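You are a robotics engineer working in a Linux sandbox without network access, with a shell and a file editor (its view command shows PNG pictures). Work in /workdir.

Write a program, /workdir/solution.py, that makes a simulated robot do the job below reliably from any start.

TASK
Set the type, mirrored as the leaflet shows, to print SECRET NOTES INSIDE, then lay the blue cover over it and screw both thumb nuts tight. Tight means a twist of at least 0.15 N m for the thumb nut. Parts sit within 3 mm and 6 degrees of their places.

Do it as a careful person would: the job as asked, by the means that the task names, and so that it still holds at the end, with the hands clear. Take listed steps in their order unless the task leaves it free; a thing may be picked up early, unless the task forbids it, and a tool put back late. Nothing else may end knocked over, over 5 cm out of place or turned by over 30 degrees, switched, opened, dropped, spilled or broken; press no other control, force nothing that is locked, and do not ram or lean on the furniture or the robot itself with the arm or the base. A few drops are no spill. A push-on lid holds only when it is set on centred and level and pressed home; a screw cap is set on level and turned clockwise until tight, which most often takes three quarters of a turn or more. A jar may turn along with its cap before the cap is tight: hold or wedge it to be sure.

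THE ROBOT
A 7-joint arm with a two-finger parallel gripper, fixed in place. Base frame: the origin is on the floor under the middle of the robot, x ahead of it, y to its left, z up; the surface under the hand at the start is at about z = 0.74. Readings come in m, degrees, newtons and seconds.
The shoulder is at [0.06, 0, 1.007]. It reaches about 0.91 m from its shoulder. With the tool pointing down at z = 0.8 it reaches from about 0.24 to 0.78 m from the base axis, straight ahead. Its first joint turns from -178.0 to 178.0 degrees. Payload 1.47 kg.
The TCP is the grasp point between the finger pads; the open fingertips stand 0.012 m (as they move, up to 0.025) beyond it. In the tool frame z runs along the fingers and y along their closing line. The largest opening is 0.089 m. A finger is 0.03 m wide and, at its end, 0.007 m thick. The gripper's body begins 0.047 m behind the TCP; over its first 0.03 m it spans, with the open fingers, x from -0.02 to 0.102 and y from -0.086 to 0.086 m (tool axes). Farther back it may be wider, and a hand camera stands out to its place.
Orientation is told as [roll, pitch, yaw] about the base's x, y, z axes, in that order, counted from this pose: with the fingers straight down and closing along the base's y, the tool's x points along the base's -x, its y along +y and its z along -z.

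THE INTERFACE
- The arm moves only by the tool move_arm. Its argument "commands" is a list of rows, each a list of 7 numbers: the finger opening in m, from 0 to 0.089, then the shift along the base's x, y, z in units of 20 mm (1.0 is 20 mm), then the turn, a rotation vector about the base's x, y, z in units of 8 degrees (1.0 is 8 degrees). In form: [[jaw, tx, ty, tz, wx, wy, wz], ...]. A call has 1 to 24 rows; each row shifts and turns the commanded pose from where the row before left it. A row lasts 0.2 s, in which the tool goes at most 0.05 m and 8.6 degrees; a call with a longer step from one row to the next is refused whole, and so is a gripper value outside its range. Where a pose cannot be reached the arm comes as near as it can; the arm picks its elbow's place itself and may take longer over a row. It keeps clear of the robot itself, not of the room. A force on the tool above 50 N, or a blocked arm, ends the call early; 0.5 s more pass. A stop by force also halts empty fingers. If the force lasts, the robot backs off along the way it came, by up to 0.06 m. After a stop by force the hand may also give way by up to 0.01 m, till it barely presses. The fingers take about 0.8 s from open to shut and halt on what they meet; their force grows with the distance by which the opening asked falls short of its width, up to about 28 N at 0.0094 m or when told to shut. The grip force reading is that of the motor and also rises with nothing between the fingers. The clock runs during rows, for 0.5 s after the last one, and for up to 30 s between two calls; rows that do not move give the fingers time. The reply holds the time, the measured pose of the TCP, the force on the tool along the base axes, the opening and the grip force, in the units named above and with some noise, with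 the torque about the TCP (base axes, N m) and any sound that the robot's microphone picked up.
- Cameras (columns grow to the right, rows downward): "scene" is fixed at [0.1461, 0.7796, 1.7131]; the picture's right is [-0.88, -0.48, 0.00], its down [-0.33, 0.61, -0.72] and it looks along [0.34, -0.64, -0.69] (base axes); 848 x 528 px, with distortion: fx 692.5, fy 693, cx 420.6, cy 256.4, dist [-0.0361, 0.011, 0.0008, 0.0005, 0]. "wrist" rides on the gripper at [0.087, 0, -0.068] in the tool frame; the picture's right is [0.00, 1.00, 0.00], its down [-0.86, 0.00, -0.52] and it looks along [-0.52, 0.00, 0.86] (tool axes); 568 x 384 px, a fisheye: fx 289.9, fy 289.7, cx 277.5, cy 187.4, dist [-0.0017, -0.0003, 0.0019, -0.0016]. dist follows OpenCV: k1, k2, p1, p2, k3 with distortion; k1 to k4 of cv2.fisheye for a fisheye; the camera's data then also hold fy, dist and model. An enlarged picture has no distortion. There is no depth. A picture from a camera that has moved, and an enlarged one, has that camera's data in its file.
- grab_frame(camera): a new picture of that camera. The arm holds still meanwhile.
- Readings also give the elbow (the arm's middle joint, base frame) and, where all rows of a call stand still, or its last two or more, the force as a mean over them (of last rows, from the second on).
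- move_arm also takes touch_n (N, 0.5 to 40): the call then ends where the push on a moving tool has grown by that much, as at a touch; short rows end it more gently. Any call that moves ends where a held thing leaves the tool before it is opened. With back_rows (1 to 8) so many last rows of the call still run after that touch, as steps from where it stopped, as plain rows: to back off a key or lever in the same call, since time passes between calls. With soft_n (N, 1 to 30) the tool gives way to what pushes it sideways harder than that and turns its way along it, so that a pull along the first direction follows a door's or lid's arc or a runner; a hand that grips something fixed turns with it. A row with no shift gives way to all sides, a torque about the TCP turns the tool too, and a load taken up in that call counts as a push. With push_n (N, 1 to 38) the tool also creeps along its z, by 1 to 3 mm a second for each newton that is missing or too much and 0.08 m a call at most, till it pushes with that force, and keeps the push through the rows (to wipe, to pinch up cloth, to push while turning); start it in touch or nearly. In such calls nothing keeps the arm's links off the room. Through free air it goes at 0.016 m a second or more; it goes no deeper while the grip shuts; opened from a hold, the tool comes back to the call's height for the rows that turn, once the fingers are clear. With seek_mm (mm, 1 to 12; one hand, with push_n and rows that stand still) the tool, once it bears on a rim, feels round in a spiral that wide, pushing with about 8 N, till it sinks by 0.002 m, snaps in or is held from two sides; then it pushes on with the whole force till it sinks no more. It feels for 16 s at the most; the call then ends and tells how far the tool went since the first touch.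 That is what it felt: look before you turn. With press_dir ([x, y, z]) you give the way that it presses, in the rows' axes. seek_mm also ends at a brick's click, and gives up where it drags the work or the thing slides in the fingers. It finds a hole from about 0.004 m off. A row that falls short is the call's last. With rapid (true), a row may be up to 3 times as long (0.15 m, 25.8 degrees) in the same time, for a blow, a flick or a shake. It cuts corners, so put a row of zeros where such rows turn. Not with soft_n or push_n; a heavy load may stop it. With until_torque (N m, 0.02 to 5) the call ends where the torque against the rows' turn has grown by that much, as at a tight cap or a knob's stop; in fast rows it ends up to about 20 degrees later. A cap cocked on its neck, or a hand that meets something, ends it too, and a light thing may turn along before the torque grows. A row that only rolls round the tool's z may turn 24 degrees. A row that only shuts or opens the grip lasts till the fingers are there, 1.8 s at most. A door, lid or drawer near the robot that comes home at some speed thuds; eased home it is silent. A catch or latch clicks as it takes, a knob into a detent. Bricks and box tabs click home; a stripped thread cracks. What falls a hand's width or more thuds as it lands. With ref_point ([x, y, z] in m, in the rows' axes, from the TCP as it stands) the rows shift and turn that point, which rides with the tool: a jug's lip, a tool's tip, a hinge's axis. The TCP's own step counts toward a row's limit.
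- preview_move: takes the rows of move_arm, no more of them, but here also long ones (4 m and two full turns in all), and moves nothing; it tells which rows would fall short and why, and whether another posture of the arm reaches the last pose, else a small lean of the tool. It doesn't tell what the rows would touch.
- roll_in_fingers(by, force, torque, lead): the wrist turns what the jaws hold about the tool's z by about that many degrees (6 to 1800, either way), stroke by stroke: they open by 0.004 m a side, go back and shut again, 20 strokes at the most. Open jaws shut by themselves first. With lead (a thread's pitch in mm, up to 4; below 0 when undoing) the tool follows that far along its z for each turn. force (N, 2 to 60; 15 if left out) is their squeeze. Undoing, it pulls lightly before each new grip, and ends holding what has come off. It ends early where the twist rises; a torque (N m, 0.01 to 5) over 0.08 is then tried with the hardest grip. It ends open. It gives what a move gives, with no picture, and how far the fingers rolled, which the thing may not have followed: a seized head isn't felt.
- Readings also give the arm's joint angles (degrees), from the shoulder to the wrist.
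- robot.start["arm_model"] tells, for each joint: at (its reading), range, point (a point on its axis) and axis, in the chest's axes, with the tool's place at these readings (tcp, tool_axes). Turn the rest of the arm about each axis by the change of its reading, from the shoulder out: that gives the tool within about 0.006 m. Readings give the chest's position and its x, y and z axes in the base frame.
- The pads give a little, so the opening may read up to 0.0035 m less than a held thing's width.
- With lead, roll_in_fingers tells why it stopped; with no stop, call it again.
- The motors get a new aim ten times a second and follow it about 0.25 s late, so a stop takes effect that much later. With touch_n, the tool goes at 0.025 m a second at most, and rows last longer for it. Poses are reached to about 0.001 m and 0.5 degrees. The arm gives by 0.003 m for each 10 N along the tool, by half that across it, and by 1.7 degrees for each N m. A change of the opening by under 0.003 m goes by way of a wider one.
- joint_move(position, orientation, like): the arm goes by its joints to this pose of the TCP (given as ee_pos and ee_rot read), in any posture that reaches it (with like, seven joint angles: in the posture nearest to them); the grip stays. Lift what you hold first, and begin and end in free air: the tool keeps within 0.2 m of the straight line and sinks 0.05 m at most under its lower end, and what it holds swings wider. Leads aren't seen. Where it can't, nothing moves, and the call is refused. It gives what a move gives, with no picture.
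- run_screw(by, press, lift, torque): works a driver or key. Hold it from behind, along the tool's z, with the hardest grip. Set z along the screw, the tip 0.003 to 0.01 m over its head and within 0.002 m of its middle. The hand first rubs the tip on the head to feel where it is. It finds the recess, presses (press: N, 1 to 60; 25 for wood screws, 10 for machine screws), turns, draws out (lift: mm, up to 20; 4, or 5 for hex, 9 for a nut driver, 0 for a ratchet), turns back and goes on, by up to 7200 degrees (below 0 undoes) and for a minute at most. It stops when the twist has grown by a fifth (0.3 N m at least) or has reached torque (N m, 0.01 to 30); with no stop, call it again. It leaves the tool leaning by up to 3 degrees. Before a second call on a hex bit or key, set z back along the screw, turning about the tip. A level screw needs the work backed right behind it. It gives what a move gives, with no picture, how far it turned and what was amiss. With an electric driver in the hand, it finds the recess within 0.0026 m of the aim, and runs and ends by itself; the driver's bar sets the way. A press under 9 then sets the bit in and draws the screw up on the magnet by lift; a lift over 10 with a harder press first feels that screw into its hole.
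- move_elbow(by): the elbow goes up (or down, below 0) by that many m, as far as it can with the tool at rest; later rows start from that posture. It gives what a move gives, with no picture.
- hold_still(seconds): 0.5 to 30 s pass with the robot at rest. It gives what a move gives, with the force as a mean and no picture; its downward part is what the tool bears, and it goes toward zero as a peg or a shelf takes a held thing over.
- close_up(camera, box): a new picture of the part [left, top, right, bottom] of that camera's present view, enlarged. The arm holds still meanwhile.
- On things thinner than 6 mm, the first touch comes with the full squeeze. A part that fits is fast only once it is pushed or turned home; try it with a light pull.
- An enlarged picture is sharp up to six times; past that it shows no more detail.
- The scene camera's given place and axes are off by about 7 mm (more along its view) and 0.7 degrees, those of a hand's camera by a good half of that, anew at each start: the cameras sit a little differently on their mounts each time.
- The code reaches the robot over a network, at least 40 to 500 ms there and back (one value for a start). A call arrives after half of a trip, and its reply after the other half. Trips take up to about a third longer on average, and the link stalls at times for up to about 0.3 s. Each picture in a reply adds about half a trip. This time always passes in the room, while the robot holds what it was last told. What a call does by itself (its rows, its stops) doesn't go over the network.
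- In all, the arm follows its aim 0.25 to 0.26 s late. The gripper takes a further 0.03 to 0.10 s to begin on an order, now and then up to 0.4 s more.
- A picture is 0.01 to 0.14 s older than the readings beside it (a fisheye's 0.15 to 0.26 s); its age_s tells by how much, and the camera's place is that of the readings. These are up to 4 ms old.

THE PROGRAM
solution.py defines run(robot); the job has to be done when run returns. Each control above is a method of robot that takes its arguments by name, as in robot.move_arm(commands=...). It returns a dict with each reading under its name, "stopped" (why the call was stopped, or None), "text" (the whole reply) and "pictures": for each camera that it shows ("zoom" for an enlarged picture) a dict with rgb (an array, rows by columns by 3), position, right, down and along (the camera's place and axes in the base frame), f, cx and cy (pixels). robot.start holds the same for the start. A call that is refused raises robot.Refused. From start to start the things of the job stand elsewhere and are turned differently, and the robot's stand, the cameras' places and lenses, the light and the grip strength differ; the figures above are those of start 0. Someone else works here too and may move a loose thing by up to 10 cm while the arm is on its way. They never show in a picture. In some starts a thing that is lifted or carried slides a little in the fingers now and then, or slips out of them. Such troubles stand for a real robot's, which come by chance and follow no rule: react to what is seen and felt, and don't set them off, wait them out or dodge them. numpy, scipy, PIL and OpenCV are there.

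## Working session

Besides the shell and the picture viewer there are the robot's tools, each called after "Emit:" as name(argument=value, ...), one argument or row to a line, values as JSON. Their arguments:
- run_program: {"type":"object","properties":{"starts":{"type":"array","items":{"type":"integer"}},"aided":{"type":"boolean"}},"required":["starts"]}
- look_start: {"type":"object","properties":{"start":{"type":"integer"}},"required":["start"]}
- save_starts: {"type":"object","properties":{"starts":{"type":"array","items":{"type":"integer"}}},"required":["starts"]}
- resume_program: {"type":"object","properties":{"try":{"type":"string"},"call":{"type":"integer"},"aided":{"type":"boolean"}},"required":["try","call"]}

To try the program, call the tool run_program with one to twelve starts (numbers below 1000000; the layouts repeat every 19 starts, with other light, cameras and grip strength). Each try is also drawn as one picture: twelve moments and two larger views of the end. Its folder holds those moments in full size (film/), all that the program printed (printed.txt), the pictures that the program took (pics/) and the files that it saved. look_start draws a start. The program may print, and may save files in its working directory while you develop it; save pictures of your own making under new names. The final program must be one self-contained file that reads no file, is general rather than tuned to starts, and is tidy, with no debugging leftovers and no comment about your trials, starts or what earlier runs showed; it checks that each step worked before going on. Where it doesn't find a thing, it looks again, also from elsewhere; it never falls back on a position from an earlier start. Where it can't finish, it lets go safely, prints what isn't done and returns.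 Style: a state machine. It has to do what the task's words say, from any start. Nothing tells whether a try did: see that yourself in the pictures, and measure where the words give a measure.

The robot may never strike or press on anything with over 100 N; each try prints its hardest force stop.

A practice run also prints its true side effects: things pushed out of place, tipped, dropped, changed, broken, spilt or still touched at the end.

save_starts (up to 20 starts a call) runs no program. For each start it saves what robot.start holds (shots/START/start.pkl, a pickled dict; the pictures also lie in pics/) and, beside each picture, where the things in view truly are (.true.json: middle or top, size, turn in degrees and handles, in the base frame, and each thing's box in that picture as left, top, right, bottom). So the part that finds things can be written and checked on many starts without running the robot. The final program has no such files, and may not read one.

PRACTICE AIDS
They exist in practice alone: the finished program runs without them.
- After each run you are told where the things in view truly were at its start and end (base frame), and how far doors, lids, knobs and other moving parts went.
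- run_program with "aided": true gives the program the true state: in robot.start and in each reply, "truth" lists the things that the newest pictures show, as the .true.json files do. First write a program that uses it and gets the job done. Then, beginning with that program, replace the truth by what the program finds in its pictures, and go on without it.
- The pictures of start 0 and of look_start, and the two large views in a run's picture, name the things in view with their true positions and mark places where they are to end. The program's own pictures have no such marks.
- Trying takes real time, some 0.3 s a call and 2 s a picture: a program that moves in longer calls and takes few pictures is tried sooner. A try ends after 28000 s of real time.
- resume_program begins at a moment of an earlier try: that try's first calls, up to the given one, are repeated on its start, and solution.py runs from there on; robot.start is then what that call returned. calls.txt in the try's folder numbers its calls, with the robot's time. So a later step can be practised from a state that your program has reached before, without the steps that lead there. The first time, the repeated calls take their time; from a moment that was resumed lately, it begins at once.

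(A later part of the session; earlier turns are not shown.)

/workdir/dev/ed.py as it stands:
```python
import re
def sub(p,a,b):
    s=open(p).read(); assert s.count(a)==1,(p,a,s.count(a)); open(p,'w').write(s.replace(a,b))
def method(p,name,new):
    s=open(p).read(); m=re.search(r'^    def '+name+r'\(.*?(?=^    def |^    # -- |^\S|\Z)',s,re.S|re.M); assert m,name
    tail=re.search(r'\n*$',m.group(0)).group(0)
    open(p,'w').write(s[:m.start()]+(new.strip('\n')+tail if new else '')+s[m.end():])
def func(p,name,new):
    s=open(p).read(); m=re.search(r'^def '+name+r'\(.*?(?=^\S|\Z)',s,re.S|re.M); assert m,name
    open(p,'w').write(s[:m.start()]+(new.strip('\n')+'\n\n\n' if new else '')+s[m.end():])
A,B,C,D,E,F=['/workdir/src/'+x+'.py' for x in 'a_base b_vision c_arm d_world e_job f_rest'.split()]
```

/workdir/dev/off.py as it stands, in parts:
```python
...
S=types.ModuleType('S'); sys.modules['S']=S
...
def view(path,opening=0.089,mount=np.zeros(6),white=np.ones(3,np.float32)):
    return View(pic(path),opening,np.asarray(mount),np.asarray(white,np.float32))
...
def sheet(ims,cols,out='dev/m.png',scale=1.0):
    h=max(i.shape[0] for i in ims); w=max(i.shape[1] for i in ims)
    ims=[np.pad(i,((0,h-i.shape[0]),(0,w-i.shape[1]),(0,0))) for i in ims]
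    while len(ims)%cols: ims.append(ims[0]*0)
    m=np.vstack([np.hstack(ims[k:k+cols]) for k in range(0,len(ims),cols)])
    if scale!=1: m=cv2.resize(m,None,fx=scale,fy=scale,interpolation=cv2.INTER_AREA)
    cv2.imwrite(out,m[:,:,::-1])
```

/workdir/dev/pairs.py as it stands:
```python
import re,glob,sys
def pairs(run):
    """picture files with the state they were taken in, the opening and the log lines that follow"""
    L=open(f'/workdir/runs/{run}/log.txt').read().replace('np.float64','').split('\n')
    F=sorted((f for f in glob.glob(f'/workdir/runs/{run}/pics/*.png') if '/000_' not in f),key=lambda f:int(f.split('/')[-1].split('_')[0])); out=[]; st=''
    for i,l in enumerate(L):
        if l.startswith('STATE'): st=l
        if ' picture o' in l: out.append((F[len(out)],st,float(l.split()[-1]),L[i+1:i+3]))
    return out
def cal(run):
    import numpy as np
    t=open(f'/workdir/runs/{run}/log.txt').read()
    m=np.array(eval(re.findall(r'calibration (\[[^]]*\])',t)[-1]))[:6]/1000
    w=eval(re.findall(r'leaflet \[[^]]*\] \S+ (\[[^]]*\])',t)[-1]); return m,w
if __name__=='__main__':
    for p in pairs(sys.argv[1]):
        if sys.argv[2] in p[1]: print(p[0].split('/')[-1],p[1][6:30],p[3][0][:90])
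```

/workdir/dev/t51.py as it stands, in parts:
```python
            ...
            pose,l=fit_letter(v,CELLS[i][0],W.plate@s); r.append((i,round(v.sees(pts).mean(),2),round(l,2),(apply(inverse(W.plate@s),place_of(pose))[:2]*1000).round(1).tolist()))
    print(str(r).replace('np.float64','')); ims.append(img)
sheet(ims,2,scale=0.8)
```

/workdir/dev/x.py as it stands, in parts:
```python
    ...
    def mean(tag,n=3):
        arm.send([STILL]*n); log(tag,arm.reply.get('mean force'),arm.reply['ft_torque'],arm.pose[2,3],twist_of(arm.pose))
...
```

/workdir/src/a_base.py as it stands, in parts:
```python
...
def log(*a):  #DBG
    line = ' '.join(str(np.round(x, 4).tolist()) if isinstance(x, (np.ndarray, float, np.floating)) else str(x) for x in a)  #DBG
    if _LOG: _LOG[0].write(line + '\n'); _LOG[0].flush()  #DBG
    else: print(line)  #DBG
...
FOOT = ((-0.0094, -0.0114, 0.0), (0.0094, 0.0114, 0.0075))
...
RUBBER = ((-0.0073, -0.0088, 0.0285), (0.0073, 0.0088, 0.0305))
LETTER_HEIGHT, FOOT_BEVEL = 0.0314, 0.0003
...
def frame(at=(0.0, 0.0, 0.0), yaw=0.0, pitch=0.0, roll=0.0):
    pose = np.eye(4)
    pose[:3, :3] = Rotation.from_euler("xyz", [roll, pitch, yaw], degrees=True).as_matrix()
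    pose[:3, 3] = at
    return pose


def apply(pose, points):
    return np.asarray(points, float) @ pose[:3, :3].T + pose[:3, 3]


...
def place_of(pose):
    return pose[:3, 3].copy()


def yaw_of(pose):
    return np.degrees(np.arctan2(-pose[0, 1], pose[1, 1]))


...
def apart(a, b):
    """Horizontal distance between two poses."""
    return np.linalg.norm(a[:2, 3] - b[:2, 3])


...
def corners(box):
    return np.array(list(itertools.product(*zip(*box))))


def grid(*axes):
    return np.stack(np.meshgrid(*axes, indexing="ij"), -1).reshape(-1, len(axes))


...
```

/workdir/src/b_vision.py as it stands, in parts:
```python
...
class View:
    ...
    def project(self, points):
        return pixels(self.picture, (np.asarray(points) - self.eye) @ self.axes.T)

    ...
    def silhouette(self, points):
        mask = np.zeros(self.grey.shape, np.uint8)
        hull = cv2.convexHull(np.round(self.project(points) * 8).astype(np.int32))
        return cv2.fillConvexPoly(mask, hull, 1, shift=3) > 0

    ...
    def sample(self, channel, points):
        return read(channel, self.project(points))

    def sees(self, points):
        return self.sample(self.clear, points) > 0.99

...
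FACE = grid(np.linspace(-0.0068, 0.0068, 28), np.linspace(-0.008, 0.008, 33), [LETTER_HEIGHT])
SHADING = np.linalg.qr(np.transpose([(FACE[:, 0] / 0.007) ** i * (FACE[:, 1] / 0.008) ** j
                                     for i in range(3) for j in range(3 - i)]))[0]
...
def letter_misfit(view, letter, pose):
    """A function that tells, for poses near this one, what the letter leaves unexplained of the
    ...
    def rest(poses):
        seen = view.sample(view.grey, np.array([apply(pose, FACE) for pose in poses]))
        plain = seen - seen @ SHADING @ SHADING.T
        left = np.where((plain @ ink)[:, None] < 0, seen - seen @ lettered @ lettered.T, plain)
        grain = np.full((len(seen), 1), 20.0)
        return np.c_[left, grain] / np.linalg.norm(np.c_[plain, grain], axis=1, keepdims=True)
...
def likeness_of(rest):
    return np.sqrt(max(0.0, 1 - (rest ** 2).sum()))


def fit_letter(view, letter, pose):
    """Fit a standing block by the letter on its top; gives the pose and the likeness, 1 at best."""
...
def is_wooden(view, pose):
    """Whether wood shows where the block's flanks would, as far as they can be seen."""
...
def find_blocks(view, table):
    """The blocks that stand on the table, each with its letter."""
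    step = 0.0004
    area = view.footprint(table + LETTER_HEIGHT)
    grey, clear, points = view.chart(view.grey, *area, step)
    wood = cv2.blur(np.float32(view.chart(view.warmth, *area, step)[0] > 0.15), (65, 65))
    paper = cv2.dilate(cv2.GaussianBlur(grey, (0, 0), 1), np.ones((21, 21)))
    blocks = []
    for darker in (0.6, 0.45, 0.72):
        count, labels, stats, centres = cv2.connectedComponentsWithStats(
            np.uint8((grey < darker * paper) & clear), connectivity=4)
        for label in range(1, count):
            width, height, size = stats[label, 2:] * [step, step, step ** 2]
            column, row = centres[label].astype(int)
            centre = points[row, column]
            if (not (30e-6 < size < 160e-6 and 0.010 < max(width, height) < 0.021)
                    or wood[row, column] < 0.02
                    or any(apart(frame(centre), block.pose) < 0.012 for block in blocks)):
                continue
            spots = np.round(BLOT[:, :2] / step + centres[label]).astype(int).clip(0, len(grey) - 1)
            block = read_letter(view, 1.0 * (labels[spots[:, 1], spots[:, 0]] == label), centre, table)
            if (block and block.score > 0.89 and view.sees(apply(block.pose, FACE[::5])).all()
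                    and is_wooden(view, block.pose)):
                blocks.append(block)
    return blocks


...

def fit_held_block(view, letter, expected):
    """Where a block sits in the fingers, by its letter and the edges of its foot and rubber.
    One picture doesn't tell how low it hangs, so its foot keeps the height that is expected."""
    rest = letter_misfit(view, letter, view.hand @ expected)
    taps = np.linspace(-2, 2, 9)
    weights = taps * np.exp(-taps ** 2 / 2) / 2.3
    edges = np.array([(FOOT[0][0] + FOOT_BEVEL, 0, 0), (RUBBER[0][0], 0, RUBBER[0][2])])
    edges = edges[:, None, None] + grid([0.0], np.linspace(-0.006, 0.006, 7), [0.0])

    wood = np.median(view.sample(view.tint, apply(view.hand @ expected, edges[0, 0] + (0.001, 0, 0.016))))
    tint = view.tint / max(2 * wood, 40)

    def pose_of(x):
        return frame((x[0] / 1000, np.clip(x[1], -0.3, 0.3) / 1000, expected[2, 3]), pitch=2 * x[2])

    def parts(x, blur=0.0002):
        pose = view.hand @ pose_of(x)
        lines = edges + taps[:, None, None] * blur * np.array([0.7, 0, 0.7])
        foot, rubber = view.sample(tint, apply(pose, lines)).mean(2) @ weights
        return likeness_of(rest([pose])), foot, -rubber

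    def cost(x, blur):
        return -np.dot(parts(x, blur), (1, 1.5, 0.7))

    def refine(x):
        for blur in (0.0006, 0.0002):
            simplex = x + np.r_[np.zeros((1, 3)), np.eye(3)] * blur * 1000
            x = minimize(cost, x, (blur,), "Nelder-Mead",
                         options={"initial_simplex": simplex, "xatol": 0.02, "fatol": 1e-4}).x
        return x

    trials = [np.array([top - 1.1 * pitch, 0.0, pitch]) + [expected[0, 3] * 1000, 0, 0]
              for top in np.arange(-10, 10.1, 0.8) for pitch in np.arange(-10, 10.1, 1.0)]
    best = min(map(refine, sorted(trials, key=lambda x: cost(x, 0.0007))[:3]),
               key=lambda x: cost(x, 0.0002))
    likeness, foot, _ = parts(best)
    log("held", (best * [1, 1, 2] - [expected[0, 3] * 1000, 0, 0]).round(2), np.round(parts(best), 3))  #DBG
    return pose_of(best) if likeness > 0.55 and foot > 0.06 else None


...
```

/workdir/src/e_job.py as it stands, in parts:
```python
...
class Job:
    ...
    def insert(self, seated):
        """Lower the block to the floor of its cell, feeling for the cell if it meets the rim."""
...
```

```bash
cd /workdir && grep -v "^   #" runs/024_start14/log.txt | sed 's/np.float64//g' | awk '/STATE check_block/{n++} n==1' | sed -n 4,24p | cut -c1-230; echo; grep -v "^   #" runs/024_start12/log.txt | sed 's/np.float64//g' | awk '/STATE fetch/{n++} n>=1' | grep -v "^STATE choose" | head -42 | cut -c1-200
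```

```text
STATE choose 203 ('S', [0.6066, -0.1755, 0.7481], -90)
STATE fetch 203 ('E', [0.4807, -0.0483, 0.7401], -173)
seen []
STATE look_around 207 ('E', [0.4807, -0.0483, 0.7401], -173)
plate [570.0937, -120.6019] -90.0603 share 1.0
seen [('O', 0.4356, -0.2564, (179.4), 0.932), ('D', 0.411, -0.1108, (51.6), 0.967), ('I', 0.7968, 0.041, (103.1), 0.894), ('T', 0.6783, 0.1394, (-159.2), 0.908), ('I', 0.4978, 0.0369, (93.9), 0.968), ('E', 0.5861, 0.0428, (144.7),
seen [('R', 0.6732, -0.3718, (-126.2), 0.961), ('E', 0.5188, -0.3654, (25.8), 0.937), ('S', 0.5446, -0.3189, (41.9), 0.962), ('N', 0.6305, -0.2715, (59.7), 0.967), ('D', 0.4111, -0.1109, (52.0), 0.973), ('E', 0.481, -0.0481, (-173
blobs [[0.4807, -0.0483, 0.7551]]
STATE choose 228 ('E', [0.4807, -0.0483, 0.7401], -173)
STATE examine 228 ('E', [0.4807, -0.0483, 0.7401], -173)
seen [('E', 0.4807, -0.0481, (-172.9), 0.985)]
seen [('E', 0.4806, -0.0482, (-172.9), 0.98)]
seen [('E', 0.4807, -0.0486, (-172.8), 0.987), ('C', 0.4495, 0.021, (35.4), 0.975)]
STATE choose 243 ('E', [0.4807, -0.0483, 0.7401], -173)
STATE fetch 243 ('E', [0.4806, -0.0482, 0.7401], -173)
seen []
STATE look_around 247 ('E', [0.4806, -0.0482, 0.7401], -173)
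plate [570.1213, -120.5695] -90.0455 share 1.0
seen [('I', 0.498, 0.0363, (93.0), 0.967), ('O', 0.4358, -0.2563, (5.4), 0.962), ('E', 0.4811, -0.0484, (-173.7), 0.927), ('C', 0.4499, 0.0215, (37.1), 0.971), ('nut', 0.6811, -0.2959, (-0.0), 0.444), ('nut', 0.5356, 0.0906, (-0.0
seen [('R', 0.673, -0.3716, (-126.7), 0.958), ('E', 0.5188, -0.3651, (25.8), 0.942), ('S', 0.5445, -0.3188, (41.6), 0.959), ('N', 0.6303, -0.2713, (59.9), 0.964), ('D', 0.4111, -0.1109, (52.9), 0.967), ('E', 0.481, -0.0481, (-173.
blobs [[0.4806, -0.0482, 0.7551]]

STATE fetch 158 ('S', [0.8042, 0.0693, 0.7404], -161)
seen []
STATE look_around 163 ('S', [0.8042, 0.0693, 0.7404], -161)
plate [570.2008, -19.4812] -90.179 share 1.0
seen [('I', 0.7018, 0.1459, (149.6), 0.967), ('I', 0.6697, 0.2089, (80.5), 0.957), ('T', 0.6865, 0.2582, (47.1), 0.961)]
seen [('O', 0.5358, -0.2896, (93.4), 0.954), ('R', 0.6948, -0.2414, (40.1), 0.936), ('E', 0.6027, -0.2097, (115.9), 0.95), ('N', 0.7318, -0.1814, (98.4), 0.952), ('N', 0.4781, -0.0056, (136.5), 0.964)
blobs [[0.8042, 0.0693, 0.7554], [0.8074, 0.0121, 0.7554], [0.6664, 0.4891, 0.7554]]
STATE examine 182 ('S', [0.8042, 0.0693, 0.7404], -161)
seen [('S', 0.8095, 0.0035, (-163.1), 0.965)]
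seen []
seen [('S', 0.8105, 0.1385, (80.4), 0.974)]
STATE examine 195 ('S', [0.8042, 0.0693, 0.7404], -161)
seen [('S', 0.8094, 0.003, (-163.0), 0.978)]
seen [('S', 0.81, 0.0035, (-163.1), 0.973)]
seen [('S', 0.81, 0.0033, (-162.8), 0.985)]
STATE examine 204 ('S', [0.8042, 0.0693, 0.7404], -161)
seen []
seen []
seen []
stray fits [('b', 0.242, 17), ('b', 0.12, 18), ('b', 0.22, 8), ('b', 0.227, 18), ('b', 0.164, 12), ('b', 0.2, 10), ('b', 0.237, 18), ('b', 0.178, 17), ('n', 0.282, 101), ('n', 0.29, 101)]
STATE fetch 228 ('S', [0.81, 0.0035, 0.7404], -163)
seen [('S', 0.81, 0.004, (-162.8), 0.969)]
STATE fetch 235 ('S', [0.81, 0.004, 0.7404], -163)
seen [('S', 0.8101, 0.0033, (-163.1), 0.973)]
STATE fetch 238 ('S', [0.8101, 0.0033, 0.7404], -163)
seen [('S', 0.8099, 0.0033, (-162.9), 0.977)]
STATE fetch 240 ('S', [0.8099, 0.0033, 0.7404], -163)
seen [('S', 0.8102, 0.0028, (-163.1), 0.972)]
STATE fetch 243 ('S', [0.8102, 0.0028, 0.7404], -163)
seen [('S', 0.8101, 0.0032, (-162.9), 0.974)]
STATE take 245 ('S', [0.8101, 0.0032, 0.7404], -163)
grasp [0.8082, 0.0026, 0.7802] -162.8818 25.0 False None 0.0194 0.0334
STATE park 249 ('S', [0.8101, 0.0032, 0.7404], -163)
parking [0.6575, -0.1793, 0.7807] 180.0 25.0 0.2
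STATE fetch 256 ('S', [0.66, -0.18, 0.7404], 163)
seen [('S', 0.6597, -0.1796, (162.9), 0.971)]
STATE take 258 ('S', [0.6597, -0.1796, 0.7404], 163)
grasp [0.6635, -0.1808, 0.7784] 162.8684 -0.0 True None 0.0194 0.0334
STATE set_block 261 ('S', [0.6597, -0.1796, 0.7404], 163)
held [0.11, -0.37, -0.56] [0.898, 0.2, 0.055]
plate [570.0458, -20.1026] -90.1445 share 0.902
aim error [0.2136, 0.0642, -0.0609]
```

```bash
cd /workdir && cat > dev/t55.py <<'E'
import sys; sys.path.insert(0,'dev')
from off import *
from pairs import *
ims=[]
for run,k in (('024_start14',1),('024_start13',None),('024_start14',-1)):
    m,w=cal(run); P=[p for p in pairs(run) if 'fetch' in p[1] and p[3][0].startswith('seen []')]
    f,st,op,_=P[k or 0]; print(run,len(P),f,st); v=view(f,op,m,w); ims.append(v.picture['rgb'])
    pos,yaw=eval(st[st.index('('):])[1:]; kind=eval(st[st.index('('):])[0]
    if kind!='nut':
        pose,l=fit_letter(v,kind,frame(pos,yaw)); print('  direct',l,place_of(pose),yaw_of(pose),'sees',v.sees(apply(pose,FACE[::5])).mean(),'wood',is_wooden(v,pose), 'blue',v.blue[v.silhouette(apply(pose, corners(RUBBER) * [1.1, 1.1, 1]))].mean())
sheet(ims,3,scale=0.7)
E
python3 dev/t55.py
```

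```text
024_start14 15 /workdir/runs/024_start14/pics/133_zoom.png STATE fetch 243 ('E', [0.4806, -0.0482, 0.7401], -173)
  direct 0.9480316760008848 [ 0.4809904  -0.04835545  0.7401    ] -172.58532584614267 sees 1.0 wood True blue 0.0018898862Traceback (most recent call last):
  File "/workdir/dev/t55.py", line 7, in <module>
    f,st,op,_=P[k or 0]; print(run,len(P),f,st); v=view(f,op,m,w); ims.append(v.picture['rgb'])
              ~^^^^^^^^
IndexError: list index out of range
```

View /workdir/dev/m.png

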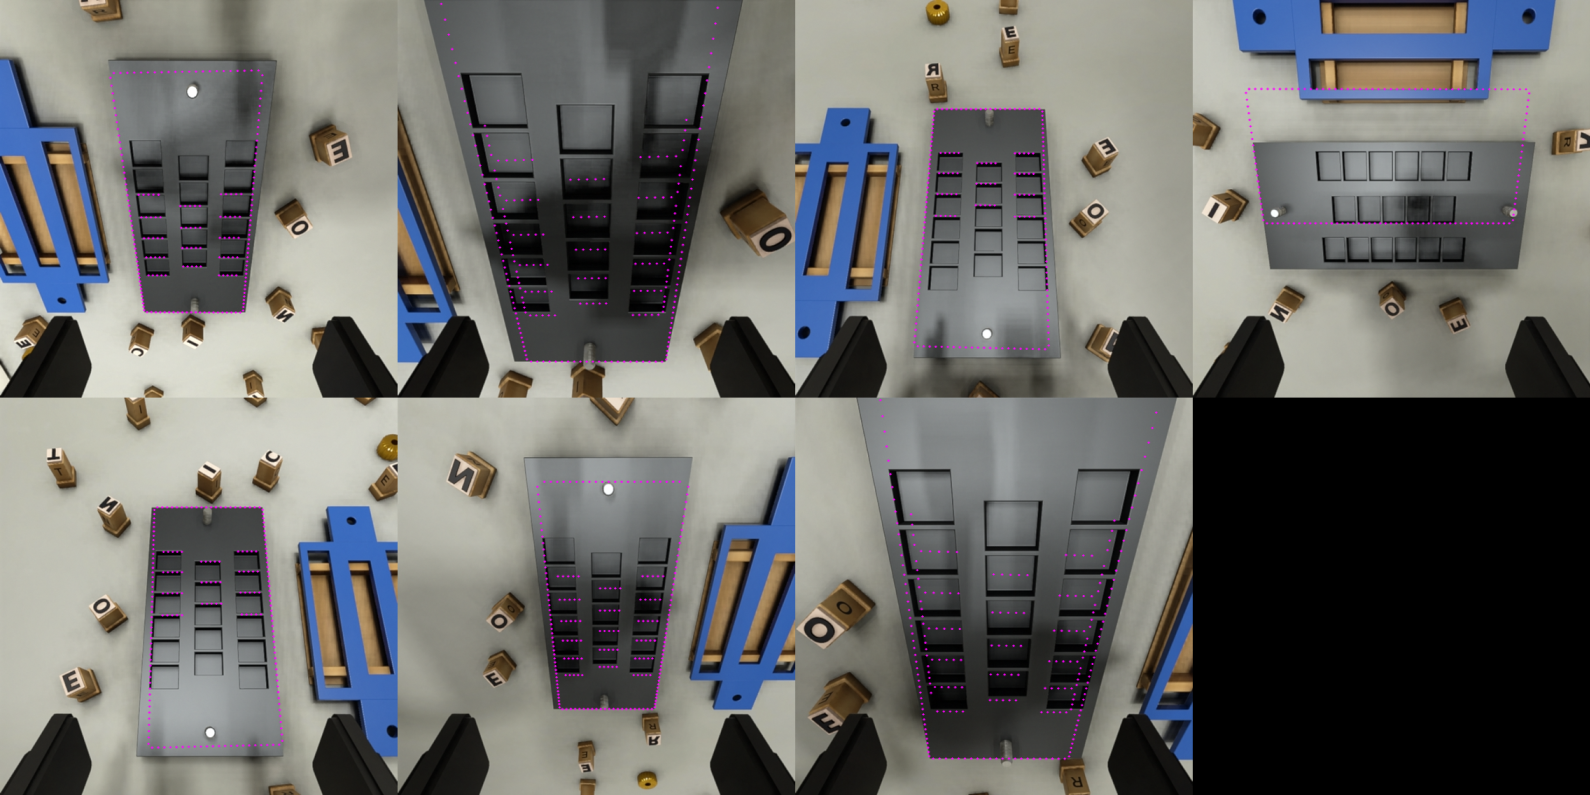

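```bash
cd /workdir && sed -i "s/for run,k in .*/for run,k in (('024_start14',1),('024_start14',-1)):/" dev/t55.py && python3 dev/t55.py;  grep -v "^   #" runs/024_start13/log.txt | sed 's/np.float64//g' | awk '/^missing/{n++} n>=1' | grep -v "^STATE choose" | head -22 | cut -c1-200; grep -B3 -A12 "STATE look_around" runs/024_start13/log.txt | grep -v "^   #" | sed 's/np.float64//g'| tail -12 | cut -c1-200
```

```text
024_start14 15 /workdir/runs/024_start14/pics/133_zoom.png STATE fetch 243 ('E', [0.4806, -0.0482, 0.7401], -173)
  direct 0.9480316760008848 [ 0.4809904  -0.04835545  0.7401    ] -172.58532584614267 sees 1.0 wood True blue 0.0018898862
024_start14 15 /workdir/runs/024_start14/pics/845_zoom.png STATE fetch 1538 ('E', [0.4493, -0.0736, 0.7401], 170)
  direct 0.9573429264030981 [ 0.44940549 -0.07384437  0.7401    ] 169.8462936559563 sees 1.0 wood True blue 0.0024438137
missing {'nut': 1}
blobs [[0.5358, 0.6474, 0.7545]]
STATE examine 189 None
seen []
seen []
seen []
stray fits [('b', 0.69, 103), ('b', 0.687, 134), ('b', 0.683, 135), ('b', 0.683, 132), ('b', 0.692, 105), ('b', 0.675, 100), ('b', 0.686, 135), ('b', 0.689, 108), ('n', 0.623, 168), ('n', 0.622, 136)]
STATE fetch 206 ('S', [0.3949, 0.1608, 0.7395], 169)
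seen [('S', 0.3955, 0.1608, (169.8), 0.942)]
STATE take 211 ('S', [0.3955, 0.1608, 0.7395], 170)
grasp [0.3995, 0.16, 0.7775] 169.8233 -0.0 True None 0.0194 0.0334
STATE look_around 217 ('S', [0.3955, 0.1608, 0.7395], 170)
plate [519.2599, 79.9359] -90.5091 share 0.9891
seen [('D', 0.428, 0.058, (-176.8), 0.954), ('C', 0.6191, 0.2328, (-140.5), 0.953), ('T', 0.5656, 0.3943, (82.7), 0.957), ('I', 0.4755, 0.4645, (-8.1), 0.965), ('nut', 0.5697, 0.2355, (-0.0), 0.444)]
seen [('E', 0.6762, -0.1609, (3.0), 0.95), ('R', 0.4287, -0.1432, (-174.1), 0.974), ('O', 0.6146, -0.1224, (80.9), 0.972), ('S', 0.4095, -0.0898, (-74.2), 0.967), ('E', 0.3802, 0.0352, (-155.7), 0.943
blobs []
STATE fetch 237 ('S', [0.4267, 0.2534, 0.7395], 169)
seen [('S', 0.4252, 0.2521, (168.9), 0.984)]
STATE fetch 245 ('S', [0.4252, 0.2521, 0.7395], 169)
seen [('S', 0.4252, 0.2526, (169.2), 0.973)]
STATE take 250 ('S', [0.4252, 0.2526, 0.7395], 169)
grasp [0.4259, 0.2565, 0.7775] -100.8009 -0.0 False None 0.0156 0.0296
STATE look_around 217 ('S', [0.3955, 0.1608, 0.7395], 170)
plate [519.2599, 79.9359] -90.5091 share 0.9891
seen [('D', 0.428, 0.058, (-176.8), 0.954), ('C', 0.6191, 0.2328, (-140.5), 0.953), ('T', 0.5656, 0.3943, (82.7), 0.957), ('I', 0.4755, 0.4645, (-8.1), 0.965), ('nut', 0.5697, 0.2355, (-0.0), 0.444)]
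seen [('E', 0.6762, -0.1609, (3.0), 0.95), ('R', 0.4287, -0.1432, (-174.1), 0.974), ('O', 0.6146, -0.1224, (80.9), 0.972), ('S', 0.4095, -0.0898, (-74.2), 0.967), ('E', 0.3802, 0.0352, (-155.7), 0.943
--
seen [('D', 0.4296, 0.0575, (-174.8), 0.964)]
STATE look_around 561 ('O', [0.4293, 0.0582, 0.7395], 5)
plate [517.6429, 79.9193] -90.7449 share 1.0
seen [('O', 0.6136, -0.1227, (84.3), 0.943), ('O', 0.4285, 0.0577, (5.3), 0.945), ('S', 0.4087, -0.0903, (-75.2), 0.953), ('nut', 0.5715, 0.2339, (-0.0), 0.528)]
seen [('E', 0.676, -0.1611, (2.2), 0.944), ('O', 0.6143, -0.1225, (80.9), 0.969), ('S', 0.4091, -0.0899, (-74.4), 0.972), ('D', 0.4292, 0.0582, (-174.9), 0.968), ('I', 0.474, 0.2703, (158.2), 0.985), 
```

View /workdir/dev/m.png

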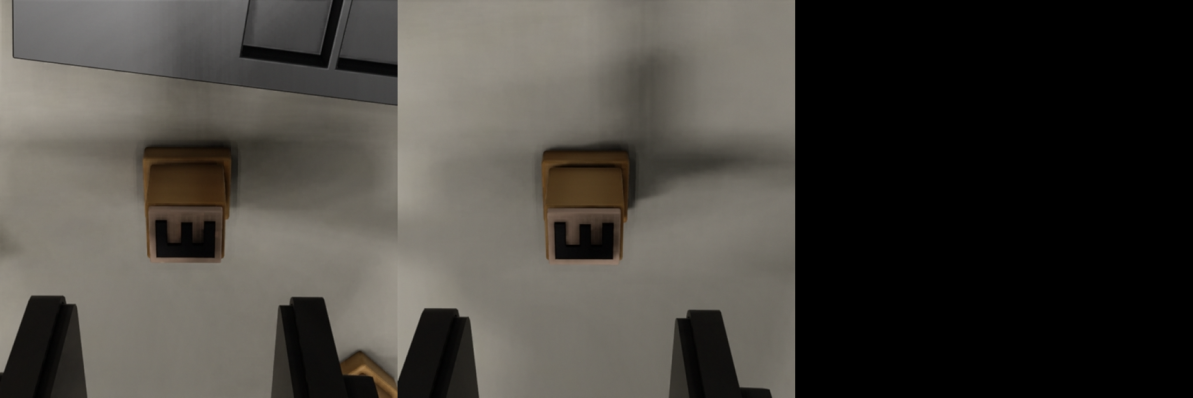

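```bash
cd /workdir && grep -v "^   #" runs/024_start10/log.txt | sed 's/np.float64//g' | awk '/STATE check_block/{n++} n>=9' | grep -v "^STATE choose\|^seen\|^grasp\|^stray fits\|STATE take\|STATE fetch" | head -64 | cut -c1-150
```

```text
STATE check_block 522 ('T', [0.5178, 0.0778, 0.7483], -90)
in cell T [-0.4202, 0.2954] 0.7755 0.928
plate [518.24, 77.5176] -89.6742 share 1.0
STATE set_block 536 ('E', [0.7124, 0.2295, 0.7403], 112)
held [0.89, 0.12, -1.91] [0.638, 0.218, 0.11]
plate [518.2517, 76.9811] -89.6991 share 0.7838
aim error [-0.3548, -0.4212, 0.1628]
insert [0.3452, 0.6788, 0.2628]
STATE check_block 567 ('E', [0.5184, 0.0996, 0.7483], -90)
in cell E [-0.4442, -0.2437] 0.8469 0.9288
plate [518.3534, 77.1601] -89.6902 share 1.0
STATE set_block 582 ('S', [0.452, -0.2938, 0.7403], -61)
held [0.75, 0.17, -1.71] [0.811, 0.207, 0.064]
plate [518.1262, 76.9824] -89.7068 share 0.9423
aim error [0.1067, 0.3593, 0.1965]
insert [0.5067, 0.3593, 0.1965]
STATE check_block 606 ('S', [0.5183, 0.1215, 0.7483], -90)
in cell S [-0.6654, 0.1403] 0.9709 0.9358
plate [518.3855, 77.171] -89.6849 share 0.9643
STATE set_block 621 ('I', [0.5224, 0.2281, 0.7403], 54)
held [-1.9, -1.76, 14.3] [0.696, 0.218, 0.037]
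plate [518.0297, 77.7612] -89.6448 share 1.0
insert [1.0788, -0.6083, 9.2934]
STATE set_block 641 ('I', [0.5224, 0.2281, 0.7403], 54)
held [6.38, 0.25, -23.05] [0.558, 0.184, -0.001]
STATE put_back 646 ('I', [0.5224, 0.2281, 0.7403], 54)
STATE park 648 ('I', [0.5224, 0.2281, 0.7403], 54)
parking [0.4173, 0.0463, 0.779] 180.0477 -14.2958 0.0
STATE look_around 660 ('I', [0.405, 0.045, 0.7403], -173)
plate [517.4508, 77.462] -89.6528 share 1.0
blobs []
STATE set_block 690 ('I', [0.4024, 0.043, 0.7403], 8)
held [-2.13, -1.97, 15.79] [0.705, 0.23, 0.036]
plate [517.9138, 77.6438] -89.7062 share 1.0
aim error [0.011, 0.6726, -0.5101]
insert [0.311, 0.7726, 8.6899]
press [-0.289, 0.3726, 8.1899]
seek [-0.289, 1.4726, 1.6899]
STATE check_block 711 ('I', [0.4809, 0.024, 0.7483], -90)
in cell I [1.9059, 1.0602] 0.3266 0.0
STATE look_around 713 ('I', [0.4809, 0.024, 0.7483], -90)
plate [517.5085, 77.3456] -89.6026 share 1.0
blobs [[0.4808, 0.0222, 0.7553]]
STATE examine 732 ('I', [0.4809, 0.024, 0.7483], -90)
stray stray block [0.4813, 0.0216, 0.7516] [-0.0, 0.26, 0.97] [-0.02, -0.97, 0.26] 0.9583
STATE park 766 ('stray block', [0.4813, 0.0216, 0.7516], -91)
parking [0.4048, 0.0449, 0.7716] 90.0074 -0.0 0.5625
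STATE set_block 784 ('I', [0.4053, 0.0446, 0.7403], 8)
STATE put_back 784 ('I', [0.4053, 0.0446, 0.7403], 8)
STATE park 785 ('I', [0.4053, 0.0446, 0.7403], 8)
parking [0.4081, 0.0605, 0.7791] 180.0 -0.0 0.1
STATE look_around 792 ('I', [0.405, 0.06, 0.7403], -170)
plate [517.5351, 78.6954] -90.052 share 1.0
blobs []
STATE set_block 820 ('I', [0.4053, 0.0601, 0.7403], 10)
held [-2.25, -0.74, 15.05] [0.687, 0.223, 0.031]
plate [518.0351, 78.8957] -90.0453 share 1.0
aim error [-0.4811, 0.7409, 0.0823]
insert [-0.2811, 0.6409, 4.7823]
press [-0.5811, 1.3409, 2.6823]
seek [-0.5811, 0.9409, 0.4823]
STATE set_block 857 ('I', [0.4053, 0.0601, 0.7403], 10)
STATE put_back 859 ('I', [0.4053, 0.0601, 0.7403], 10)
STATE park 861 ('I', [0.4053, 0.0601, 0.7403], 10)
```

```bash
cd /workdir && grep -h "^held \[" runs/02[34]*/log.txt | python3 -c "
import sys,re,numpy as np
R=np.array([[float(x) for x in re.findall(r'-?\d+\.\d+',l)] for l in sys.stdin])
print(len(R)); print(np.percentile(R,[2,10,50,90,98],axis=0).round(2)); print(R[(abs(R[:,2])>5)|(R[:,3]<0.62)])"
cat > dev/t56.py <<'E'
import sys; sys.path.insert(0,'dev')
from off import *
from pairs import *
ims=[]
for run in ('024_start10','024_start14'):
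    m,w=cal(run); P=[p for p in pairs(run) if 'set_block' in p[1]]
    for f,st,op,L in P:
        r=[float(x) for x in re.findall(r'-?\d+\.\d+',L[0])]
        if (abs(r[2])>6 or r[3]<0.56) and len(ims)<(3 if run.endswith('0') else 6):
            v=view(f,op,m,w); c=v.project(apply(v.hand,(0,0,-0.018))).astype(int)
            ims.append(cv2.resize(v.picture['rgb'][max(0,c[1]-110):c[1]+110,c[0]-110:c[0]+110],None,fx=2,fy=2,interpolation=cv2.INTER_CUBIC)); print(f,st[16:22],L[0])
sheet(ims,3)
E
python3 dev/t56.py
```

```text
127
[[-2.01 -1.66 -2.69  0.55  0.14  0.03]
 [-0.58 -0.72 -1.86  0.65  0.16  0.06]
 [ 0.12 -0.16 -1.    0.77  0.18  0.08]
 [ 0.72  0.1  -0.37  0.86  0.21  0.11]
 [ 2.38  0.47  7.07  0.91  0.22  0.12]]
[[ 4.000e-02 -3.700e-01 -2.050e+00  6.070e-01  1.840e-01  9.600e-02]
 [-1.900e+00 -1.760e+00  1.430e+01  6.960e-01  2.180e-01  3.700e-02]
 [ 6.380e+00  2.500e-01 -2.305e+01  5.580e-01  1.840e-01 -1.000e-03]
 [-2.130e+00 -1.970e+00  1.579e+01  7.050e-01  2.300e-01  3.600e-02]
 [-2.250e+00 -7.400e-01  1.505e+01  6.870e-01  2.230e-01  3.100e-02]
 [-1.100e-01 -5.000e-02 -1.400e+00  6.100e-01  1.510e-01  9.400e-02]
 [ 6.500e-01 -3.800e-01 -1.180e+00  5.530e-01  1.540e-01  1.010e-01]
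 [ 3.700e-01 -1.200e-01 -1.360e+00  5.920e-01  1.910e-01  1.240e-01]
 [ 1.500e-01 -8.000e-02 -9.400e-01  5.420e-01  1.890e-01  8.700e-02]
 [ 2.300e-01 -4.600e-01 -1.870e+00  5.450e-01  1.880e-01  1.130e-01]
 [ 4.500e-01 -1.600e-01 -1.280e+00  5.880e-01  2.090e-01  8.900e-02]
 [ 2.700e-01 -1.200e-01 -1.320e+00  5.200e-01  1.820e-01  8.400e-02]]
/workdir/runs/024_start10/pics/349_zoom.png 621 (' held [-1.9, -1.76, 14.3] [0.696, 0.218, 0.037]
/workdir/runs/024_start10/pics/353_zoom.png 641 (' held [6.38, 0.25, -23.05] [0.558, 0.184, -0.001]
/workdir/runs/024_start10/pics/382_zoom.png 690 (' held [-2.13, -1.97, 15.79] [0.705, 0.23, 0.036]
/workdir/runs/024_start14/pics/693_zoom.png 1248 ( held [0.15, -0.08, -0.94] [0.542, 0.189, 0.087]
/workdir/runs/024_start14/pics/751_zoom.png 1368 ( held [0.23, -0.46, -1.87] [0.545, 0.188, 0.113]
/workdir/runs/024_start14/pics/826_zoom.png 1502 ( held [0.27, -0.12, -1.32] [0.52, 0.182, 0.084]
```

View /workdir/dev/m.png

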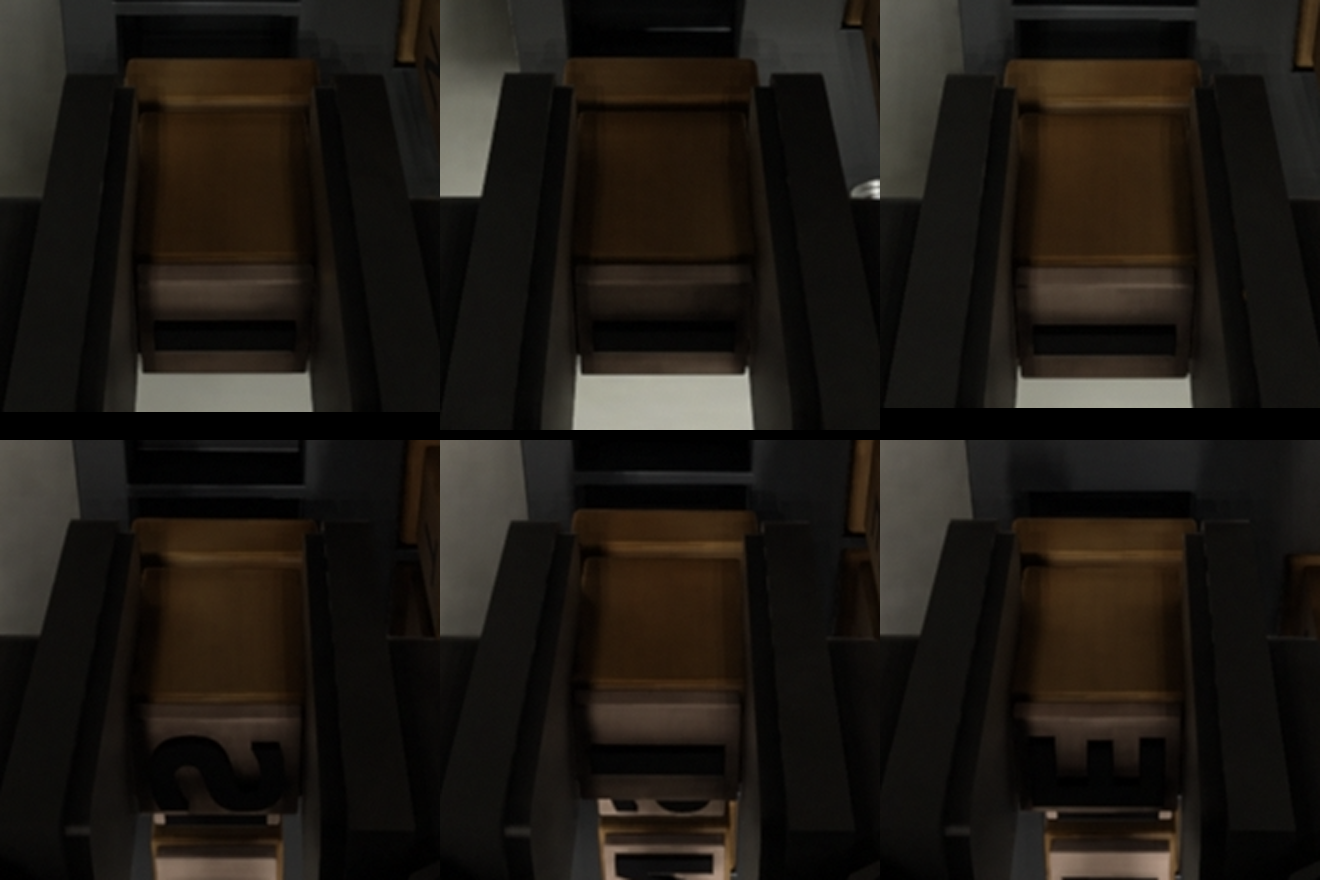

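```bash
cd /workdir && cp -r src dev/src_v2 && cat > dev/p52.py <<'E'
import sys; sys.path.insert(0,'dev')
from ed import *
func(B,'fit_held_block','''
def fit_held_block(view, letter, expected):
    """Where a block sits in the fingers, by the two ends of its wooden flank and then by its letter.
    One picture doesn't tell how low it hangs, so its foot keeps the height that is expected."""
    rest = letter_misfit(view, letter, view.hand @ expected)
    taps = np.linspace(-2, 2, 9)
    weights = taps * np.exp(-taps ** 2 / 2) / 2.3
    edges = np.array([(FOOT[0][0] + FOOT_BEVEL, 0, 0), (RUBBER[0][0], 0, RUBBER[0][2])])
    edges = edges[:, None, None] + grid([0.0], np.linspace(-0.006, 0.006, 7), [0.0])
    flank = apply(view.hand @ expected, edges[0, 0] + (0.001, 0, 0.016))
    warmth = np.minimum(view.warmth / max(np.median(view.sample(view.warmth, flank)), 0.2), 1)
    tint = view.tint / max(2 * np.median(view.sample(view.tint, flank)), 40)

    def pose_of(x):
        return frame((x[0] / 1000, np.clip(x[1], -0.3, 0.3) / 1000, expected[2, 3]), pitch=2 * x[2])

    def parts(x, channel, blur):
        pose = view.hand @ pose_of(x)
        lines = edges + taps[:, None, None] * blur * np.array([0.7, 0, 0.7])
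        foot, rubber = view.sample(channel, apply(pose, lines)).mean(2) @ weights
        return likeness_of(rest([pose])), foot, -rubber

    trials = [np.array([top - 1.1 * pitch, 0.0, pitch]) + [expected[0, 3] * 1000, 0, 0]
              for top in np.arange(-10, 10.1, 0.6) for pitch in np.arange(-12, 12.1, 0.75)]
    best = max(trials, key=lambda x: np.dot(parts(x, warmth, 0.0007), (0.2, 1, 1.5)))
    for blur in (0.0005, 0.0002):
        simplex = best + np.r_[np.zeros((1, 3)), np.eye(3)] * blur * 1000
        best = minimize(lambda x: -np.dot(parts(x, tint, blur), (1, 1.5, 0.7)), best, method="Nelder-Mead",
                        options={"initial_simplex": simplex, "xatol": 0.02, "fatol": 1e-4}).x
    found = parts(best, warmth, 0.0007)
    log("held", (best * [1, 1, 2] - [expected[0, 3] * 1000, 0, 0]).round(2), np.round(found, 3))  #DBG
    return pose_of(best) if np.greater(found, (0.35, 0.25, 0.1)).all() else None
''')
sub(B,'for darker in (0.6, 0.45, 0.72):','for darker in (0.6, 0.45, 0.72, 0.3):')
E
python3 dev/p52.py; cat > dev/t57.py <<'E'
import sys; sys.path.insert(0,'dev')
from off import *
from pairs import *
R=[]; S.log=lambda *a:R.append(np.r_[a[1],a[2]]); O=[]; N=[]
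for run in sys.argv[1:]:
    m,w=cal(run); P=[p for p in pairs(run) if 'set_block' in p[1]]
    for f,st,op,L in P:
        r=[float(x) for x in re.findall(r'-?\d+\.\d+',L[0])]
        if not L[0].startswith('held'): continue
        O.append(r); N.append(f[14:]+' '+st.split("'")[1]); fit_held_block(view(f,op,m,w),st.split("'")[1],frame((-0.004,0,-0.038)))
R=np.array(R); O=np.array(O); np.set_printoptions(suppress=True)
print(len(R)); print(np.percentile(R,[0,2,10,50,90,98,100],axis=0).round(2))
for n,r,o in zip(N,R,O):
    if abs(r[2])>4 or abs(r[2]-o[2])>2 or r[3]<0.5 or r[4]<0.4 or r[5]<0.2: print(n,r,o[:4])
E
python3 dev/t57.py 023_start2 023_start3 023_start11 024_start10 024_start12 & python3 dev/t57.py 024_start13 024_start14 $(ls runs | grep ^021) > dev/o2.txt; wait; cat dev/o2.txt
```

```text
89
[[ 4.87 -1.46 -3.52  0.    0.48  0.28]
 [ 5.35 -1.2  -3.41  0.14  0.52  0.33]
 [ 7.03 -0.84 -2.78  0.68  0.56  0.36]
 [ 7.97 -0.15 -1.45  0.78  0.63  0.4 ]
 [ 8.5   0.45 -0.85  0.86  0.71  0.43]
 [ 8.97  0.73 -0.03  0.88  0.74  0.45]
 [ 9.65  0.91  0.19  0.9   0.77  0.45]]
023_start3/pics/461_zoom.png S [ 5.65  -0.51  -3.02   0.778  0.576  0.425] [ 3.09 -0.29 -0.23  0.9 ]
023_start3/pics/492_zoom.png I [ 4.87  -0.72  -3.39   0.814  0.553  0.43 ] [ 2.71  -0.71   0.13   0.858]
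023_start11/pics/204_zoom.png T [ 7.    -0.07  -3.48   0.846  0.586  0.393] [ 1.95   0.01  -1.14   0.942]
024_start10/pics/349_zoom.png I [ 8.62   0.51  -2.91   0.175  0.623  0.383] [-1.9   -1.76  14.3    0.696]
024_start10/pics/353_zoom.png I [ 8.53   0.5   -3.26   0.     0.709  0.28 ] [  6.38    0.25  -23.05    0.558]
024_start10/pics/382_zoom.png I [ 8.49   0.55  -1.49   0.142  0.656  0.419] [-2.13  -1.97  15.79   0.705]
024_start10/pics/460_zoom.png I [ 8.22   0.46  -2.22   0.13   0.622  0.416] [-2.25  -0.74  15.05   0.687]
85
[[ 6.59 -1.27 -2.59  0.53  0.52  0.3 ]
 [ 6.64 -0.67 -2.4   0.54  0.53  0.32]
 [ 7.01 -0.44 -1.96  0.62  0.59  0.34]
 [ 8.   -0.11 -1.35  0.75  0.66  0.4 ]
 [ 8.8   0.51 -0.7   0.86  0.74  0.44]
 [ 8.97  0.86 -0.18  0.89  0.8   0.45]
 [ 9.23  0.98  0.16  0.9   0.82  0.45]]
```

```bash
cd /workdir && python3 - <<'E'
import sys; sys.path.insert(0,'dev')
from ed import *
sub(B,'''        plain = seen - seen @ SHADING @ SHADING.T
''','''        seen = np.minimum(seen, 1.2 * np.percentile(seen, 85, axis=1, keepdims=True))
        plain = seen - seen @ SHADING @ SHADING.T
''')
E
sed -i 's/frame((-0.004,0,-0.038))/frame((0.004,0,-0.038))/' dev/t57.py
python3 dev/t57.py 023_start2 023_start3 023_start11 024_start10 024_start12 & python3 dev/t57.py 024_start13 024_start14 $(ls runs | grep ^021) > dev/o2.txt; wait; cat dev/o2.txt; python3 dev/t55.py >/dev/null; cat > dev/t58.py <<'E'
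import sys; sys.path.insert(0,'dev')
from off import *
from pairs import *
import collections
S.log=lambda *a:None
for run in sys.argv[1:]:
    m,w=cal(run); out=collections.Counter(); sc=[]; ns=[]
    for f,st,op,L in pairs(run):
        if 'fetch' in st and L[0].startswith('seen'):
            kind,pos,yaw=eval(st[st.index('('):]); v=view(f,op,m,w)
            T=[t for t in (find_nuts if kind=='nut' else find_blocks)(v,pos[2]) if t.kind==kind and apart(t.pose,frame(pos))<0.012]
            out[(bool(T),L[0]!='seen []')]+=1
            if T: (ns if kind=='nut' else sc).append(T[0].score)
    print(run,dict(out),np.percentile(sc,[0,10,50]).round(3),np.round(ns,2))
E
python3 dev/t58.py 024_start14 024_start13 023_start3 & python3 dev/t58.py 024_start10 024_start12 023_start2 023_start11; wait
```

```text
89
[[-3.15 -1.59 -3.49  0.58  0.48  0.35]
 [-2.67 -0.86 -3.32  0.61  0.49  0.35]
 [-0.99 -0.62 -2.58  0.7   0.54  0.37]
 [-0.05 -0.15 -1.29  0.77  0.62  0.4 ]
 [ 0.44  0.14 -0.73  0.87  0.69  0.44]
 [ 0.98  0.68  0.12  0.9   0.74  0.45]
 [ 1.59  0.97  0.48  0.9   0.78  0.45]]
023_start3/pics/461_zoom.png S [-2.4   -0.52  -2.83   0.758  0.612  0.44 ] [ 3.09 -0.29 -0.23  0.9 ]
023_start3/pics/492_zoom.png I [-3.13  -0.44  -3.28   0.808  0.56   0.439] [ 2.71  -0.71   0.13   0.858]
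023_start11/pics/204_zoom.png T [-1.01  -0.08  -3.45   0.839  0.589  0.395] [ 1.95   0.01  -1.14   0.942]
024_start10/pics/349_zoom.png I [ 0.44   0.57  -2.3    0.642  0.608  0.412] [-1.9   -1.76  14.3    0.696]
024_start10/pics/353_zoom.png I [ 0.51   0.75  -2.94   0.752  0.675  0.357] [  6.38    0.25  -23.05    0.558]
024_start10/pics/382_zoom.png I [ 0.39   0.23  -0.95   0.722  0.621  0.423] [-2.13  -1.97  15.79   0.705]
024_start10/pics/460_zoom.png I [-0.     0.12  -1.52   0.672  0.618  0.424] [-2.25  -0.74  15.05   0.687]
85
[[-1.57 -1.   -2.55  0.59  0.5   0.31]
 [-1.37 -0.71 -2.17  0.61  0.54  0.33]
 [-1.   -0.44 -1.83  0.66  0.58  0.35]
 [-0.03 -0.1  -1.25  0.76  0.64  0.4 ]
 [ 0.81  0.3  -0.58  0.86  0.72  0.43]
 [ 0.96  0.87 -0.19  0.89  0.76  0.45]
 [ 1.22  1.15  0.48  0.9   0.76  0.46]]
024_start10 {(True, True): 16} [0.958 0.958 0.965] []
024_start12 {(False, False): 1, (True, True): 26} [0.941 0.968 0.973] [0.83 0.83]
023_start2 {(True, True): 25} [0.949 0.956 0.968] [0.79 0.83]
023_start11 {(True, True): 24} [0.953 0.962 0.971] [0.86 0.78 0.72 0.93]
024_start14 {(True, True): 26, (True, False): 15} [0.941 0.945 0.96 ] [0.82 0.85]
024_start13 {(True, True): 25, (False, True): 1} [0.9   0.922 0.97 ] [0.85 0.83]
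023_start3 {(True, True): 25, (False, False): 1} [0.95  0.962 0.972] [0.85 0.88 0.86]
```

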